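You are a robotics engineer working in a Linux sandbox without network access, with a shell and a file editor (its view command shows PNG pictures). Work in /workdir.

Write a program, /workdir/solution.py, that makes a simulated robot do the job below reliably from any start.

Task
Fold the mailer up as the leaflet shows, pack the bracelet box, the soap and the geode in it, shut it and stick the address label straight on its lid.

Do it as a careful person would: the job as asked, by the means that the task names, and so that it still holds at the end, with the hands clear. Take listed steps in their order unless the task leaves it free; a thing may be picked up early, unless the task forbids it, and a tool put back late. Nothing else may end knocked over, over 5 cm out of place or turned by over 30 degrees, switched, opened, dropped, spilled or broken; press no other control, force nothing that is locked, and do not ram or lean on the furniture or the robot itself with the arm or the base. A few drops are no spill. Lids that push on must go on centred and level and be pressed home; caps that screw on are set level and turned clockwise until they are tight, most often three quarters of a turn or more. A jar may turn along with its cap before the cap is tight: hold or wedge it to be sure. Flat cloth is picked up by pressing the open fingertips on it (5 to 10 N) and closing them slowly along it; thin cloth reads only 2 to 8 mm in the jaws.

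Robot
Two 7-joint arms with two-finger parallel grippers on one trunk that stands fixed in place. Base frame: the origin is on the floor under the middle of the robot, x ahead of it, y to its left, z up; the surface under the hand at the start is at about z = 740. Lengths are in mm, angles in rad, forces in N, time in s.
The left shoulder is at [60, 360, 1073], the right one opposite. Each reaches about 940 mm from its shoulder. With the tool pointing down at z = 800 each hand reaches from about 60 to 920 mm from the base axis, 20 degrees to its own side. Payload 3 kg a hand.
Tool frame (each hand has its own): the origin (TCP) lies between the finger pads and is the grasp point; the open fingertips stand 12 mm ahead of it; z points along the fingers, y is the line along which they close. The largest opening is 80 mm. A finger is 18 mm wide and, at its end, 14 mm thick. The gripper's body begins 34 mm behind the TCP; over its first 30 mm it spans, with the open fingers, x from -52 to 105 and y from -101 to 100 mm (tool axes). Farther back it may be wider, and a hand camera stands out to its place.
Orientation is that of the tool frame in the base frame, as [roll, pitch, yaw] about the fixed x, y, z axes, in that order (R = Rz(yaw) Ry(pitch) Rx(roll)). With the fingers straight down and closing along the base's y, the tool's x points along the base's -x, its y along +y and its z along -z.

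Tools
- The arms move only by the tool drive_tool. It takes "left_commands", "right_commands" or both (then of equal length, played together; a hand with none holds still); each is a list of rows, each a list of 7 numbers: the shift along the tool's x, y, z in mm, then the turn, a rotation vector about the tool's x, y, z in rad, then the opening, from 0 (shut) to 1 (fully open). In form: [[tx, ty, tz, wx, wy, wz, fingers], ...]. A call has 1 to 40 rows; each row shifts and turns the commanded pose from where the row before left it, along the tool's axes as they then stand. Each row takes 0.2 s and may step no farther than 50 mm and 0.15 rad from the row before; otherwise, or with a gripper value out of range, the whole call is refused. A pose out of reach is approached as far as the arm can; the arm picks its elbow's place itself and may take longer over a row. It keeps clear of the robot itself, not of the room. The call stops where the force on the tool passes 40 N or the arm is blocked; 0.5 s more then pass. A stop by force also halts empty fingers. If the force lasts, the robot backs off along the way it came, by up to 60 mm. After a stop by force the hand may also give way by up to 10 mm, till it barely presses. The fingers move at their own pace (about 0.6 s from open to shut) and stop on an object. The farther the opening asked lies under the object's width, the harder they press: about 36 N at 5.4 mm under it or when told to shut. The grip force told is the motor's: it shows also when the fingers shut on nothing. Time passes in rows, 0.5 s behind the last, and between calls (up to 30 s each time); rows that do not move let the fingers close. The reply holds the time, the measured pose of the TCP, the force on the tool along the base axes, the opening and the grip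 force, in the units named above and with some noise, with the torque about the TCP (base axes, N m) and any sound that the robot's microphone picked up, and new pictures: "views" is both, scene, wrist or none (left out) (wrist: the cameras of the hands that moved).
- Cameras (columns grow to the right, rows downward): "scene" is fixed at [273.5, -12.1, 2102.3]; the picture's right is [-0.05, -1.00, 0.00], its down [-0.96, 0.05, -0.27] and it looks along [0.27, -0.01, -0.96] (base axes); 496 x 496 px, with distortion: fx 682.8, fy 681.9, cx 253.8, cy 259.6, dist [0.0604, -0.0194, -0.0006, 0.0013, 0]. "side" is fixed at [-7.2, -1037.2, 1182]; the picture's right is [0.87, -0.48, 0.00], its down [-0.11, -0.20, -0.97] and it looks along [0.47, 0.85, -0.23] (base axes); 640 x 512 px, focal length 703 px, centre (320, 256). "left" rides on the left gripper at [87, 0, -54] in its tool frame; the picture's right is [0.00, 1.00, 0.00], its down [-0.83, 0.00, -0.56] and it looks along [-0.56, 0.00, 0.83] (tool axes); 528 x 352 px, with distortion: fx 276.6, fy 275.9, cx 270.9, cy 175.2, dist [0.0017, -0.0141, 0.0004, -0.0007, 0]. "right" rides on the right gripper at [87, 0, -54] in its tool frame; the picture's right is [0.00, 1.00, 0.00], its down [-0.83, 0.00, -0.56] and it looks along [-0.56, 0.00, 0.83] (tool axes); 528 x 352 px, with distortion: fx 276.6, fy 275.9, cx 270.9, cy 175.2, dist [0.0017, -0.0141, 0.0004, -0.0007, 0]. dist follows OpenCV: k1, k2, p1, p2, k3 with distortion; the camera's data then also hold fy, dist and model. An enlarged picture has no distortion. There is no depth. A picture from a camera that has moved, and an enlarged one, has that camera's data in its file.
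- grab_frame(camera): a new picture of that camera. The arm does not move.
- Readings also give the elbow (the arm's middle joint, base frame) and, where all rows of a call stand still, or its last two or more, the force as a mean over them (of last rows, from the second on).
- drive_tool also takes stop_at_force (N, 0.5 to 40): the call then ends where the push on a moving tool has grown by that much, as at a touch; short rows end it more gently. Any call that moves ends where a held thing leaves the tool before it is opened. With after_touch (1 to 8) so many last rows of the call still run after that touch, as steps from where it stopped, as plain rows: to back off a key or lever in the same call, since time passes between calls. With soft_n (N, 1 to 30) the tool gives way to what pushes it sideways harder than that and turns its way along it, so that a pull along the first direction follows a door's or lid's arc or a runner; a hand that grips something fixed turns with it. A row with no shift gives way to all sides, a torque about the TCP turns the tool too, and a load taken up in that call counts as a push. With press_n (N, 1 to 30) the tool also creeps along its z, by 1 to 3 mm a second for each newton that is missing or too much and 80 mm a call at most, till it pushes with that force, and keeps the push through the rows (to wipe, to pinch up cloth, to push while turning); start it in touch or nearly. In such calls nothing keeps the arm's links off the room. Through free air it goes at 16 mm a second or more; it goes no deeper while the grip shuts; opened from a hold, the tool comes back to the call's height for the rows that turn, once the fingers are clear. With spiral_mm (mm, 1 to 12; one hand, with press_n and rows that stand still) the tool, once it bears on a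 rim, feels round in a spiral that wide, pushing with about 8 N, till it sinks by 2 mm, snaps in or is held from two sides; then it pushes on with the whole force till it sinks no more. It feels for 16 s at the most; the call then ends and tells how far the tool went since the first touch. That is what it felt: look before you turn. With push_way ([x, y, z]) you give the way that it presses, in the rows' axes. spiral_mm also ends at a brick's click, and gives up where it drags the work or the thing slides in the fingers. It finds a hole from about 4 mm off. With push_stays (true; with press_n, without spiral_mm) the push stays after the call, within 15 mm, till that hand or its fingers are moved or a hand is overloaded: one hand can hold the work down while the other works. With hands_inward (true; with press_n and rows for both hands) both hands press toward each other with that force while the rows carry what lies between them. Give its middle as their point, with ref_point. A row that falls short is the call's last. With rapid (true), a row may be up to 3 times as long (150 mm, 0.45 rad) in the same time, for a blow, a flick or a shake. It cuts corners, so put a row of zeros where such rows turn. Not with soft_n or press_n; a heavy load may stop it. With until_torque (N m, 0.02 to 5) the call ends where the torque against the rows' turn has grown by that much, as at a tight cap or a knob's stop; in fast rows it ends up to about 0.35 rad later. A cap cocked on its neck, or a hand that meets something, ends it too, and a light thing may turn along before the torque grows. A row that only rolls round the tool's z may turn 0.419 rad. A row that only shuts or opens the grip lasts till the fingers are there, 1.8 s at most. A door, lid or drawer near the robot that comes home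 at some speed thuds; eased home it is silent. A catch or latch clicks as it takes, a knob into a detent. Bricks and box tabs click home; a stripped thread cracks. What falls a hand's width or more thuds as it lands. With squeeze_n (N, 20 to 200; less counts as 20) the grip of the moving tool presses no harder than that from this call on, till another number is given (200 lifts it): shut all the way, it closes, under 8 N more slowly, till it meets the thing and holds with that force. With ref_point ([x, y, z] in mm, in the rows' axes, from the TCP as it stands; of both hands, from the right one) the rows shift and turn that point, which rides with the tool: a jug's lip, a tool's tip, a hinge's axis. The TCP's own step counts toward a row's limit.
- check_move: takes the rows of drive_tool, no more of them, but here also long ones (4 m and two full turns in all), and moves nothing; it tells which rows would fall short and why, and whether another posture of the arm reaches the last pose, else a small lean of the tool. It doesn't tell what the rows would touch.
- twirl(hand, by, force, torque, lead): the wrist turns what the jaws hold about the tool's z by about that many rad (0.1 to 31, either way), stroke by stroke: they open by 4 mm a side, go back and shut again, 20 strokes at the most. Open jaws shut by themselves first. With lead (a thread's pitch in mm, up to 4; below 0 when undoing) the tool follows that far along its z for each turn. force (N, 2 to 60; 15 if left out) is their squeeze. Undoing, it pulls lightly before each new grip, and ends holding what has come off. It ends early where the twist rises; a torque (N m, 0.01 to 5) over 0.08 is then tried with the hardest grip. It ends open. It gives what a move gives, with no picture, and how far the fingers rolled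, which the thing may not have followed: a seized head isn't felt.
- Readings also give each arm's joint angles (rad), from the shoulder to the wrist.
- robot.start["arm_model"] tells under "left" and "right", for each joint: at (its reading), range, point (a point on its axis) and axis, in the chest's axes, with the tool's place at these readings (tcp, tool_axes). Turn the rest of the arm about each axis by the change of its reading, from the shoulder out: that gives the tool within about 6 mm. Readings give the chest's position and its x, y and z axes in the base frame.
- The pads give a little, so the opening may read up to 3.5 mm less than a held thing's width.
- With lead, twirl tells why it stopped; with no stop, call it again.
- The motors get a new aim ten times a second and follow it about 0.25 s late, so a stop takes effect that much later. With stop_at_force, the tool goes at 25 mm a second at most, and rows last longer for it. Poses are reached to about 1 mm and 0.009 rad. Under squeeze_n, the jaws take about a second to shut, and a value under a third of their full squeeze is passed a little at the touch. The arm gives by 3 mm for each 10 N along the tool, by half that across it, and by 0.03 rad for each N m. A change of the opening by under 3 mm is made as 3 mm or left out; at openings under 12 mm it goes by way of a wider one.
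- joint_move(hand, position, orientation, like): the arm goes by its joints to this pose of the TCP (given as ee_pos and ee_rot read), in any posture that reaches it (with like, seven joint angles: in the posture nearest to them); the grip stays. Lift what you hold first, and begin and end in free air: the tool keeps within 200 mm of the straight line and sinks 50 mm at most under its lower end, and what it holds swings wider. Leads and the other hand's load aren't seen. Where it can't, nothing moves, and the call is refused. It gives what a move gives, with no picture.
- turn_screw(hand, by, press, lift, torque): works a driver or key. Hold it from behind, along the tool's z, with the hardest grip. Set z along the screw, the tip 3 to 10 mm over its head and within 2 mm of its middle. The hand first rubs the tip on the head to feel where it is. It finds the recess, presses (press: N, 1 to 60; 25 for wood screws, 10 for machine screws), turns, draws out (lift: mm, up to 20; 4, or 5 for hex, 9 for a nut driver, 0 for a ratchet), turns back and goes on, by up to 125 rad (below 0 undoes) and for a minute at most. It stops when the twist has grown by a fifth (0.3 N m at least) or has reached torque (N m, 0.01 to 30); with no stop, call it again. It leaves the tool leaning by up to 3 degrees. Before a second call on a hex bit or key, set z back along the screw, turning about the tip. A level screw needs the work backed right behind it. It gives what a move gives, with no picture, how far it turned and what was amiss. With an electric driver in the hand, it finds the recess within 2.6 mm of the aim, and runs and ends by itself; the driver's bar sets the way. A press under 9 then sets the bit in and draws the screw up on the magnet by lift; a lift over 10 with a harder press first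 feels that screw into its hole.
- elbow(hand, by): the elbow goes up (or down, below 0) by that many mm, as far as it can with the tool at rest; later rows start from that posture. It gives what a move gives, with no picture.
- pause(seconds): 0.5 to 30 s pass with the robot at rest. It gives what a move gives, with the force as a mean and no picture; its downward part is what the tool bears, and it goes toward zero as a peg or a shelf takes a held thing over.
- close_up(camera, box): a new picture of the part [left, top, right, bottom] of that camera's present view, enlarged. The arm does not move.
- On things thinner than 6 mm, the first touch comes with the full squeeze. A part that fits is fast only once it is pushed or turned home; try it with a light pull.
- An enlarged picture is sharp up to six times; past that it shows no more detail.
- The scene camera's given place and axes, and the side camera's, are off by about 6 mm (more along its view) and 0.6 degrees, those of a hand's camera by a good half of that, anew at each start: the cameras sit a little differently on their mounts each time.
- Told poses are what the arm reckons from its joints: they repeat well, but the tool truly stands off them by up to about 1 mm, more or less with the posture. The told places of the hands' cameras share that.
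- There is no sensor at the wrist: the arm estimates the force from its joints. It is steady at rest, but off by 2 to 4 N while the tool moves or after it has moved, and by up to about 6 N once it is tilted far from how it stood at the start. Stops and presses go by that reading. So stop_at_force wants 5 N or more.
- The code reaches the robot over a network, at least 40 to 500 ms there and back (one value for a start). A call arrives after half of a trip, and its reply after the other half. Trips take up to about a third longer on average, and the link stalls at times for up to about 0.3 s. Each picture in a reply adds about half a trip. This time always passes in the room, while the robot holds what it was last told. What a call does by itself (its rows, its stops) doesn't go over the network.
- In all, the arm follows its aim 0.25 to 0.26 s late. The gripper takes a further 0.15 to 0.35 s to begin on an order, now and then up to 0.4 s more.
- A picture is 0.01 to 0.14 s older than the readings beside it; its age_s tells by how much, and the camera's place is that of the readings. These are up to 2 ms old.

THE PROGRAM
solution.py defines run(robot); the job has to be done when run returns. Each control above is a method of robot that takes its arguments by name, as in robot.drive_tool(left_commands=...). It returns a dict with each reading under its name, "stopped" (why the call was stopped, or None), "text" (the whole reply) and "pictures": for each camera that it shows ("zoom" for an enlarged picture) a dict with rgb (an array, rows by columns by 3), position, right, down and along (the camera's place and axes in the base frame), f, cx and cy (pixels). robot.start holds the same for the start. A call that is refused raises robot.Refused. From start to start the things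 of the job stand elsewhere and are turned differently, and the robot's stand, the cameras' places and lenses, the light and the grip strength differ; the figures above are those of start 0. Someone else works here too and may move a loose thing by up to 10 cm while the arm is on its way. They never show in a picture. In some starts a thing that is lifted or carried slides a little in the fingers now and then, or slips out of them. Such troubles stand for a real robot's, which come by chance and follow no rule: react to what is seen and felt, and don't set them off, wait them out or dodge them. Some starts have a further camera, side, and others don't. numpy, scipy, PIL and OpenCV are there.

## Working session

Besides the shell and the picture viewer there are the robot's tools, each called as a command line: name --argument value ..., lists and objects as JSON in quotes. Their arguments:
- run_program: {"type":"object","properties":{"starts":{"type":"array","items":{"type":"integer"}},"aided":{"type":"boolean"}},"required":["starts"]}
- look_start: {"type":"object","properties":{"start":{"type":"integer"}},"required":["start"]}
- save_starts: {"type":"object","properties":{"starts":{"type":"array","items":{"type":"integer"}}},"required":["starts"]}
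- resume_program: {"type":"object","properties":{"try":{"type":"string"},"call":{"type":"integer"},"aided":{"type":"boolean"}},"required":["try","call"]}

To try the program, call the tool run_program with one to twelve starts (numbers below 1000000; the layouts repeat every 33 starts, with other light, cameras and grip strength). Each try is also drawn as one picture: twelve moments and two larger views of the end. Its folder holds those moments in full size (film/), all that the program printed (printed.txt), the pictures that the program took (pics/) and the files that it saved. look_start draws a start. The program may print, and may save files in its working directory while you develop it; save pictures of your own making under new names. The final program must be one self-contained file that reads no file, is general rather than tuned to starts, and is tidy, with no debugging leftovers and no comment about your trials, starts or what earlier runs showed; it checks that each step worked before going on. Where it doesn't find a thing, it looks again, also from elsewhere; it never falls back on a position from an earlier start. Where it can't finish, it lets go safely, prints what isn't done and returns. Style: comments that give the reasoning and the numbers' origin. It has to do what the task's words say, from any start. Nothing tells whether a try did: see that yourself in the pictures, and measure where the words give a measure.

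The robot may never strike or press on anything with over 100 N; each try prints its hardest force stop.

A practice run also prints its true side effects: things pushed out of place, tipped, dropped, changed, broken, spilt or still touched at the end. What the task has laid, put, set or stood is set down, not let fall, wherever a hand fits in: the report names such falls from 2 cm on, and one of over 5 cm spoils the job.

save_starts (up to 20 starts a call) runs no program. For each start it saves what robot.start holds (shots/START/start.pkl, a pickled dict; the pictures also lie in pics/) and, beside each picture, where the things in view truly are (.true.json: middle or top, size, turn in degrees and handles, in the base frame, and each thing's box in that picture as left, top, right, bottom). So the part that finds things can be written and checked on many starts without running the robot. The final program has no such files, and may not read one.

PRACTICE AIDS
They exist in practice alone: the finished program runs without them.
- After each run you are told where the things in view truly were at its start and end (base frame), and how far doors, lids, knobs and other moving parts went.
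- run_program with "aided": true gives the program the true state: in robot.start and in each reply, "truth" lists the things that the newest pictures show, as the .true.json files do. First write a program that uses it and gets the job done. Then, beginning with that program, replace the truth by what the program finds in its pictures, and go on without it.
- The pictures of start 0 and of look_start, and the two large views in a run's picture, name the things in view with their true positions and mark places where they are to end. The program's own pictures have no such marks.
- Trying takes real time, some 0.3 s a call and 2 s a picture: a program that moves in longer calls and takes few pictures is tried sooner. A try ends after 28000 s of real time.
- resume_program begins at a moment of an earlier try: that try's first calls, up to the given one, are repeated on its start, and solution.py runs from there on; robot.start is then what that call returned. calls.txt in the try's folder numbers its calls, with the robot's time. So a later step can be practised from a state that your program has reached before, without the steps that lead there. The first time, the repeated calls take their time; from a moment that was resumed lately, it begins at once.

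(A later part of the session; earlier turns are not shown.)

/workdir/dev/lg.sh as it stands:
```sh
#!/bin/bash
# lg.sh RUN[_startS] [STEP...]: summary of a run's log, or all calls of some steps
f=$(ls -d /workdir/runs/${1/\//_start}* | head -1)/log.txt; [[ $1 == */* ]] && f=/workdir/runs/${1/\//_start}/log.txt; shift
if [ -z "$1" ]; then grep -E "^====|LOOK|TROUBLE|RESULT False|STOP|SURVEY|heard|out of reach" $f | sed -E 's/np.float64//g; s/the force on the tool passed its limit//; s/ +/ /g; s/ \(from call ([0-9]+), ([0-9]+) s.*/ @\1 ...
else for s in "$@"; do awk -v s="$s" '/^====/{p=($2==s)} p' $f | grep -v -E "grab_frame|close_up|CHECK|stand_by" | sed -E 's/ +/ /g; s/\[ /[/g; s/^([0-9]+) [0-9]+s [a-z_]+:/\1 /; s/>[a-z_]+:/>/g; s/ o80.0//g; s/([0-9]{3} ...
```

run_program --starts '[18,11]' --aided true

```text
start 18: the program ran to its end; ended at 833 s after 482 calls; force stops 0; side effects: none; picture: runs/082_start18/film.png
truly, at the start (base frame, mm): mailer middle [635.0, 41.0, 742.0], turned -174.0 degrees; bracelet box middle [666.0, 255.0, 749.0], turned -143.0 degrees; mailer inside top [635.0, 37.0, 743.0], turned -174.0 degrees; soap middle [494.0, 209.0, 749.0], turned -116.0 degrees; geode middle [771.0, 269.0, 749.0], turned 66.0 degrees; address label middle [558.0, -315.0, 815.0], turned -90.0 degrees; label feeder middle [618.0, -315.0, 777.0], turned -90.0 degrees; mailer right lid wing middle [548.0, -133.0, 742.0], turned to -0.0 degrees (shut 90.0, open 0.0); mailer tuck flap middle [658.0, -200.0, 741.0], turned to 0.0 degrees (shut 90.0, open 0.0); mailer lid middle [651.0, -122.0, 742.0], turned to 0.0 degrees (shut 90.0, open 0.0); mailer right back ear middle [530.0, -51.0, 742.0], turned to -0.0 degrees (shut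 90.0, open 0.0); mailer back wall middle [643.0, -42.0, 742.0], turned to -0.0 degrees (shut 90.0, open 0.0); mailer left lid wing middle [754.0, -113.0, 742.0], turned to -0.0 degrees (shut 90.0, open 0.0); mailer right outer wall middle [513.0, 29.0, 742.0], turned to -0.0 degrees (shut 90.0, open 0.0); mailer right wall top middle [481.0, 26.0, 742.0], turned to -0.0 degrees (shut 90.0, open 0.0); mailer left back ear middle [756.0, -29.0, 742.0], turned to -0.0 degrees (shut 90.0, open 0.0)
truly, at the end (base frame, mm): mailer middle [488.0, 71.0, 741.0], turned -89.0 degrees; bracelet box middle [692.0, 421.0, 749.0], turned -90.0 degrees; mailer inside top [492.0, 71.0, 743.0], turned -89.0 degrees; soap middle [600.0, 521.0, 749.0], turned -180.0 degrees; geode middle [806.0, 332.0, 749.0], turned 20.0 degrees; address label middle [558.0, -315.0, 815.0], turned -90.0 degrees; mailer left lid wing middle [605.0, 176.0, 829.0], turned to 0.1 degrees (shut 90.0, open 0.0); mailer right lid wing middle [610.0, -30.0, 829.0], turned to 0.0 degrees (shut 90.0, open 0.0); mailer left inner wall middle [485.0, 248.0, 766.0], turned to 1.4 degrees (shut 90.0, open 0.0); mailer left back ear middle [532.0, 166.0, 777.0], turned to 80.1 degrees (shut 90.0, open 0.0); mailer right back ear middle [536.0, -22.0, 777.0], turned to 79.7 degrees (shut 90.0, open 0.0); mailer right front ear middle [434.0, -44.0, 769.0], turned to 3.8 degrees (shut 90.0, open 0.0); mailer tuck flap middle [660.0, 74.0, 885.0], turned to 15.7 degrees (shut 90.0, open 0.0); mailer left front ear middle [431.0, 183.0, 769.0], turned to 8.6 degrees (shut 90.0, open 0.0); mailer right inner wall middle [492.0, -116.0, 743.0], turned to 0.7 degrees (shut 90.0, open 0.0); mailer left wall top middle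 [485.0, 225.0, 745.0], turned to 41.3 degrees (shut 90.0, open 0.0)
truly, parts that move: mailer right lid wing turns from 90 (shut) to 0 (open) degrees: -0 at the start, -0 to 0.1 on the way, 0 at the end; mailer tuck flap turns from 90 (shut) to 0 (open) degrees: 0 at the start, 0 to 42.5 on the way, 15.7 at the end; mailer lid turns from 90 (shut) to 0 (open) degrees: 0 at the start, -43.2 to 11.3 on the way, -22 at the end; mailer right back ear turns from 90 (shut) to 0 (open) degrees: -0 at the start, -1.1 to 138.5 on the way, 79.7 at the end; mailer back wall turns from 90 (shut) to 0 (open) degrees: -0 at the start, -0 to 134.8 on the way, 63.9 at the end; mailer left lid wing turns from 90 (shut) to 0 (open) degrees: -0 at the start, -0 to 0.1 on the way, 0.1 at the end; mailer right outer wall turns from 90 (shut) to 0 (open) degrees: -0 at the start, -0 to 3 on the way, 0.4 at the end; mailer right wall top turns from 90 (shut) to 0 (open) degrees: -0 at the start, -0.4 to 13.6 on the way, 0.9 at the end
raise the side flaps: the mailer is not seen as it should be
raise the side flaps: not right yet
FAILED at 9 raise the side flaps
482 calls, 832 s, real 901 s

start 11: the program ran to its end; ended at 654 s after 393 calls; force stops 0; side effects: none; picture: runs/082_start11/film.png
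truly, at the start (base frame, mm): mailer middle [619.0, -86.0, 742.0], turned -68.0 degrees; bracelet box middle [567.0, 256.0, 749.0], turned 58.0 degrees; mailer inside top [623.0, -84.0, 743.0], turned -68.0 degrees; soap middle [716.0, 211.0, 749.0], turned -117.0 degrees; geode middle [792.0, 308.0, 749.0], turned 87.0 degrees; address label middle [495.0, -317.0, 815.0], turned -96.0 degrees; label feeder middle [555.0, -323.0, 777.0], turned -96.0 degrees; mailer right front ear middle [586.0, -222.0, 742.0], turned to -0.0 degrees (shut 90.0, open 0.0); mailer front wall middle [542.0, -117.0, 742.0], turned to -0.0 degrees (shut 90.0, open 0.0); mailer right outer wall middle [665.0, -199.0, 742.0], turned to -0.0 degrees (shut 90.0, open 0.0); mailer right wall top middle [677.0, -229.0, 742.0], turned to -0.0 degrees (shut 90.0, open 0.0); mailer right inner wall middle [689.0, -258.0, 742.0], turned to -0.0 degrees (shut 90.0, open 0.0); mailer left inner wall middle [549.0, 87.0, 742.0], turned to -0.0 degrees (shut 90.0, open 0.0); mailer left back ear middle [652.0, 50.0, 742.0], turned to -0.0 degrees (shut 90.0, open 0.0); mailer left lid wing middle [733.0, 72.0, 742.0], turned to -0.0 degrees (shut 90.0, open 0.0); mailer left front ear middle [501.0, -11.0, 742.0], turned to -0.0 degrees (shut 90.0, open 0.0)
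truly, at the end (base frame, mm): mailer middle [541.0, 147.0, 785.0], turned -88.0 degrees; bracelet box middle [702.0, 419.0, 749.0], turned 91.0 degrees; mailer inside top [545.0, 147.0, 783.0], turned -88.0 degrees; soap middle [785.0, 528.0, 749.0], turned 179.0 degrees; geode middle [807.0, 319.0, 749.0], turned 7.0 degrees; address label middle [495.0, -317.0, 815.0], turned -96.0 degrees; mailer right front ear middle [532.0, 33.0, 849.0], turned to 6.4 degrees (shut 90.0, open 0.0); mailer left front ear middle [525.0, 260.0, 848.0], turned to 7.6 degrees (shut 90.0, open 0.0); mailer front wall middle [527.0, 147.0, 851.0], turned to 75.1 degrees (shut 90.0, open 0.0); mailer left inner wall middle [557.0, 323.0, 801.0], turned to 1.1 degrees (shut 90.0, open 0.0); mailer right outer wall middle [545.0, 24.0, 786.0], turned to -0.3 degrees (shut 90.0, open 0.0); mailer right wall top middle [546.0, -8.0, 785.0], turned to 0.7 degrees (shut 90.0, open 0.0); mailer left wall top middle [539.0, 301.0, 787.0], turned to 45.7 degrees (shut 90.0, open 0.0); mailer right back ear middle [600.0, 55.0, 769.0], turned to 80.3 degrees (shut 90.0, open 0.0); mailer right inner wall middle [546.0, -40.0, 785.0], turned to -1.5 degrees (shut 90.0, open 0.0); mailer left outer wall middle [538.0, 269.0, 786.0], turned to 1.0 degrees (shut 90.0, open 0.0)
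truly, parts that move: mailer right front ear turns from 90 (shut) to 0 (open) degrees: -0 at the start, -3.9 to 11.7 on the way, 6.4 at the end; mailer front wall turns from 90 (shut) to 0 (open) degrees: -0 at the start, -0 to 136.6 on the way, 75.1 at the end; mailer right outer wall turns from 90 (shut) to 0 (open) degrees: -0 at the start, -0.6 to 3.6 on the way, -0.3 at the end; mailer right wall top turns from 90 (shut) to 0 (open) degrees: -0 at the start, -0.3 to 14.2 on the way, 0.7 at the end; mailer right inner wall turns from 90 (shut) to 0 (open) degrees: -0 at the start, -1.5 to 13 on the way, -1.5 at the end; mailer left inner wall turns from 90 (shut) to 0 (open) degrees: -0 at the start, -0 to 13.2 on the way, 1.1 at the end; mailer left back ear turns from 90 (shut) to 0 (open) degrees: -0 at the start, -0 to 140 on the way, 81.4 at the end; mailer left lid wing turns from 90 (shut) to 0 (open) degrees: -0 at the start, -0 to 0.1 on the way, 0 at the end
raise the side flaps: the mailer is not seen as it should be
raise the side flaps: the mailer is not seen as it should be
raise the side flaps: the mailer is not seen as it should be
raise the side flaps: the mailer is not seen as it should be
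FAILED at 9 raise the side flaps
393 calls, 654 s, real 783 s
```

```bash
cd /workdir && for s in 18 11; do W=170 dev/lg.sh 082/$s | grep -v SURVEY; grep -c joint_move runs/082_start$s/log.txt; done
```

```text
==== 0 find the things @0 0s
==== 1 clear the ground @42 43s
 LOOK x=634 y=40 yaw=-175 [1.00]
==== 2 slide the blank into place @89 119s
 LOOK x=581 y=49(-1.1) yaw=-145 [1.00]
 LOOK x=549 y=50 yaw=-35 [1.00]
 LOOK x=525 y=70 yaw=-0 [1.00]
==== 3 fold the front wall @158 239s
 LOOK x=525(-1.2) y=70 yaw=-0 F=20 [1.00]
 LOOK x=525 y=71 yaw=0 F=79 [1.00]
==== 4 raise the end of the lid @198 310s
 LOOK x=525 y=70 yaw=0 F=79 T=20 [1.00]
==== 5 fold the back wall @229 358s
 LOOK x=525 y=70 yaw=0 F=79 B=40 T=22 [0.99]
 LOOK x=525 y=71 yaw=0 F=80 B=73 L=-19 T=15 [0.99]
==== 6 turn the box @267 440s
 LOOK x=475 y=81 yaw=-90 F=80 B=65 L=-20 T=14 [0.99]
==== 7 fold the right ears @282 471s
 LOOK x=485 y=82 yaw=-87 F=80 B=68 L=-20 T=14 rbe=83(+3.4) rfe=88(+83.7) [0.99]
==== 8 fold the left ears @323 550s
 LOOK x=503 y=76(-0.9) yaw=-93 F=80 B=67 L=-19 T=14 lbe=84(+3.3) lfe=88(+79.4) rbe=87(+6.9) rfe=88(+85.8) [0.99]
==== 9 raise the side flaps @360 627s
 LOOK - FAILED true: x=477 y=43 yaw=-87 F=76 lfe=9 lo=1 lt=41 li=1 rbe=80 rfe=4 ro=1 []
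 LOOK - FAILED true: x=477 y=43 yaw=-87 F=76 lfe=9 lo=1 lt=41 li=1 rbe=80 rfe=4 ro=1 []
 LOOK - FAILED true: x=477 y=43 yaw=-87 F=76 lfe=9 lo=1 lt=41 li=1 rbe=80 rfe=4 ro=1 []
 TROUBLE the mailer is not seen as it should be
 LOOK - FAILED true: x=477 y=43 yaw=-87 F=76 lfe=9 lo=1 lt=41 li=1 rbe=80 rfe=4 ro=1 []
 LOOK - FAILED true: x=477 y=43 yaw=-87 F=76 lfe=9 lo=1 lt=41 li=1 rbe=80 rfe=4 ro=1 []
 LOOK x=463(-14.2) y=42 yaw=-88 F=109(+33.2) B=26 L=-40 T=28 lbe=82 lfe=87(+77.9) lo=35(+34.3) lt=10(-31.0) li=-11(-12.6) rbe=80 rfe=88(+84.2) ro=16(+15.5) rt=8(+8.4) ri=
 LOOK x=486 y=71(-1.2) yaw=-90 F=81 B=62 L=-18(+3.8) T=12(-3.2) lbe=82 lfe=85(+76.5) lo=30 lt=10(-30.6) li=-19(-20.6) rbe=83(+3.7) rfe=88(+84.0) ro=4 rt=8 ri=-17 [0.98]
 LOOK x=488 y=70 yaw=-89 F=80 B=62 L=-19 T=13 lbe=83(+3.1) lfe=85(+76.5) lo=42 lt=8(-33.2) li=-49(-50.8) rbe=85(+5.4) rfe=88(+84.0) ro=2 rt=9 ri=-12(-12.4) [0.99]
 RESULT False
150
==== 0 find the things @0 0s
==== 1 clear the ground @40 36s
 LOOK x=619 y=-86 yaw=-68 [1.00]
==== 2 slide the blank into place @87 109s
 LOOK x=600 y=-10 yaw=-45 [1.00]
 LOOK x=565 y=60 yaw=0 [1.00]
==== 3 fold the front wall @125 171s
 LOOK x=565 y=60 yaw=0 F=20 [0.99]
 LOOK x=565 y=60 yaw=0 F=79 [1.00]
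==== 4 raise the end of the lid @156 225s
 LOOK x=565 y=60 yaw=0 F=79 T=19 [1.00]
==== 5 fold the back wall @177 258s
 LOOK x=565 y=60 yaw=0 F=77 B=40 T=20 [0.99]
 LOOK x=565 y=60 yaw=0 F=80 B=70 L=-11 T=16 [0.99]
==== 6 turn the box @204 321s
 LOOK x=555 y=180 yaw=-89 F=77 B=61 L=-15 T=16 [0.99]
==== 7 fold the right ears @222 355s
 LOOK x=570 y=186 yaw=-85 F=79 B=66 L=-15 T=17 rbe=84(+2.9) rfe=88(+81.2) [0.99]
==== 8 fold the left ears @249 414s
 LOOK x=588 y=183 yaw=-90 F=79 B=65 L=-13 T=17 lbe=84(+2.6) lfe=88(+80.6) rbe=85(+4.2) rfe=88(+83.9) [0.99]
==== 9 raise the side flaps @280 478s
 LOOK - FAILED true: x=554 y=156 yaw=-81 F=74 lfe=8 lo=1 lt=46 li=1 rbe=80 rfe=6 rt=2 []
 LOOK - FAILED true: x=554 y=156 yaw=-81 F=74 lbe=82 lfe=8 lo=1 lt=46 li=1 rfe=6 rt=2 []
 LOOK - FAILED true: x=554 y=156 yaw=-81 F=74 lfe=8 lo=1 lt=46 li=1 rbe=80 rfe=6 rt=2 []
 TROUBLE the mailer is not seen as it should be
 LOOK - FAILED true: x=554 y=156 yaw=-81 F=74 lfe=8 lo=1 lt=46 li=1 rbe=80 rfe=6 rt=2 []
 LOOK - FAILED true: x=554 y=156 yaw=-81 F=74 lbe=82 lfe=8 lo=1 lt=46 li=1 rfe=6 rt=2 []
 LOOK - FAILED true: x=554 y=156 yaw=-81 F=74 lfe=8 lo=1 lt=46 li=1 rbe=80 rfe=6 rt=2 []
 LOOK - FAILED true: x=541 y=147 yaw=-88 F=75 lfe=8 lo=1 lt=46 li=1 rbe=80 rfe=6 rt=1 ri=-2 []
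 LOOK - FAILED true: x=541 y=147 yaw=-88 F=75 lfe=8 lo=1 lt=46 li=1 rbe=80 rfe=6 rt=1 ri=-2 []
 LOOK - FAILED true: x=541 y=147 yaw=-88 F=75 lfe=8 lo=1 lt=46 li=1 rbe=80 rfe=6 rt=1 ri=-2 []
 TROUBLE the mailer is not seen as it should be
 LOOK - FAILED true: x=541 y=147 yaw=-88 F=75 lfe=8 lo=1 lt=46 li=1 rbe=80 rfe=6 rt=1 ri=-2 []
 LOOK - FAILED true: x=541 y=147 yaw=-88 F=75 lfe=8 lo=1 lt=46 li=1 rbe=80 rfe=6 rt=1 ri=-2 []
 LOOK - FAILED true: x=541 y=147 yaw=-88 F=75 lfe=8 lo=1 lt=46 li=1 rbe=80 rfe=6 rt=1 ri=-2 []
60
```

```bash
cd /workdir && wc -l src/*.py
```

```text
   191 src/a_geometry.py
   352 src/b_vision.py
   355 src/c_motion.py
   256 src/d_plan.py
   811 src/e_steps.py
     9 src/f_run.py
  1974 total
```

```bash
cd /workdir && W=170 dev/lg.sh 082/11 7 8 | head -120
```

```text
==== 7 fold the right ears (from call 222, 355 s, real 412 s)
224 1590>1468 travel 13 |l [553 358 783.7] F[0 2 0] o79.9 e169
225 1590>1469 land 4 |l [552 358 759.2] F[0 1 -1] o79.9
226 1590>1469 land 11 |l [552 358 755 ] F[-1 3 28] o79.9 e175
228 1596 travel 16 |r [648 22.8 783.7] F[-2 0 0] o0.0 e162
229 1597 move 3 |r [650 45.9 782.4] F[-1 0 1] o0.0
230 1599 move 22 |r [573 107 772.1] F[-2 -1 1] o0.0 e-75
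231 1600 pause pause |l [552 358 755 ] F[0 3 28] o79.9 e175 |r [573 106 771.7] F[-2 -1 1] o0.0 e-75
232 1601 move 10 |r [584 54.9 781.4] F[0 1 -1] o0.0 e57
233 1602 move 8 |r [585 14.5 841 ] F[1 0 1] o0.0 e69
235 1596 travel 17 |r [476 48.8 823.3] F[-1 0 -1] o0.0 e43
236 1596 travel joint_move |r [476 48.3 823 ] F[-2 -1 0] o0.0 e60
237 1596 travel joint_move |r [476 49.7 822.8] F[0 -3 0] o0.0 e99
238 1597 move 4 |r [475 47.6 785 ] F[-2 -2 -1] o0.0
239 1599 move 18 |r [533 106 782.8] F[-3 -1 1] o0.0 e98
240 1600 pause pause |l [552 361 754.9] F[1 8 29] o79.9 e173 |r [533 106 783 ] F[-2 -1 1] o0.0 e98
241 1601 move 10 |r [525 55.8 784.3] F[0 -1 1] o0.0 e101
242 1602 move 8 |r [525 15.7 843.8] F[-1 -1 -2] o0.0 e97
243 1603>1478>1475 move 4 |l [552 360 756.1] F[1 1 1] o79.9
244 1603>1479 move 3 |l [552 361 782.6] F[1 1 0] o79.9
 LOOK x=570 y=186 yaw=-85 F=79 B=66 L=-15 T=17 rbe=84(+2.9) rfe=88(+81.2) [0.6s 0.99]
 RESULT True
==== 8 fold the left ears (from call 249, 414 s, real 497 s)
251 1590>1468 travel 11 |r [585 8.7 782.8] F[-1 -2 0] o79.5 e124
252 1590>1469 land 3 |r [587 8.9 759.8] F[-2 -1 0] o79.5
253 1590>1469 land 11 |r [586 9.3 754.9] F[-1 -5 23] o79.5 e128
255 1596 travel 16 |l [645 353 782.5] F[1 4 3] o0.0 e244
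256 1597 move 3 |l [648 331 783.5] F[1 2 2] o0.0
257 1599 move 22 |l [579 261 771.4] F[1 2 2] o0.0 e30
258 1600 pause pause |l [579 260 771.6] F[2 3 2] o0.0 e30 |r [586 9.4 754.9] F[-1 -6 23] o79.5 e127
259 1601 move 10 |l [584 314 782.1] F[1 2 2] o0.0 e167
260 1602 move 8 |l [580 354 841.1] F[2 3 2] o0.0 e176
262 1596 travel 17 |l [476 308 823.4] F[0 1 2] o0.0 e91
263 1597 move 4 |l [475 308 784.4] F[1 1 2] o0.0
264 1599 move 18 |l [539 257 781.9] F[-2 2 3] o0.0 e102
265 1600 pause pause |l [539 257 781.9] F[-1 2 2] o0.0 e102 |r [586 8.1 754.6] F[-2 -6 22] o79.5 e126
266 1601 move 10 |l [526 308 783 ] F[2 2 2] o0.0 e106
267 1602 move 8 |l [523 346 843 ] F[0 0 1] o0.0 e86
268 1603>1478>1475 move 3 |r [586 8.8 756.2] F[-1 -1 0] o79.5
269 1603>1479 move 3 |r [587 8.8 781.8] F[-2 -2 0] o79.5
 LOOK x=588 y=183 yaw=-90 F=79 B=65 L=-13 T=17 lbe=84(+2.6) lfe=88(+80.6) rbe=85(+4.2) rfe=88(+83.9) [0.9s 0.99]
 RESULT True
```

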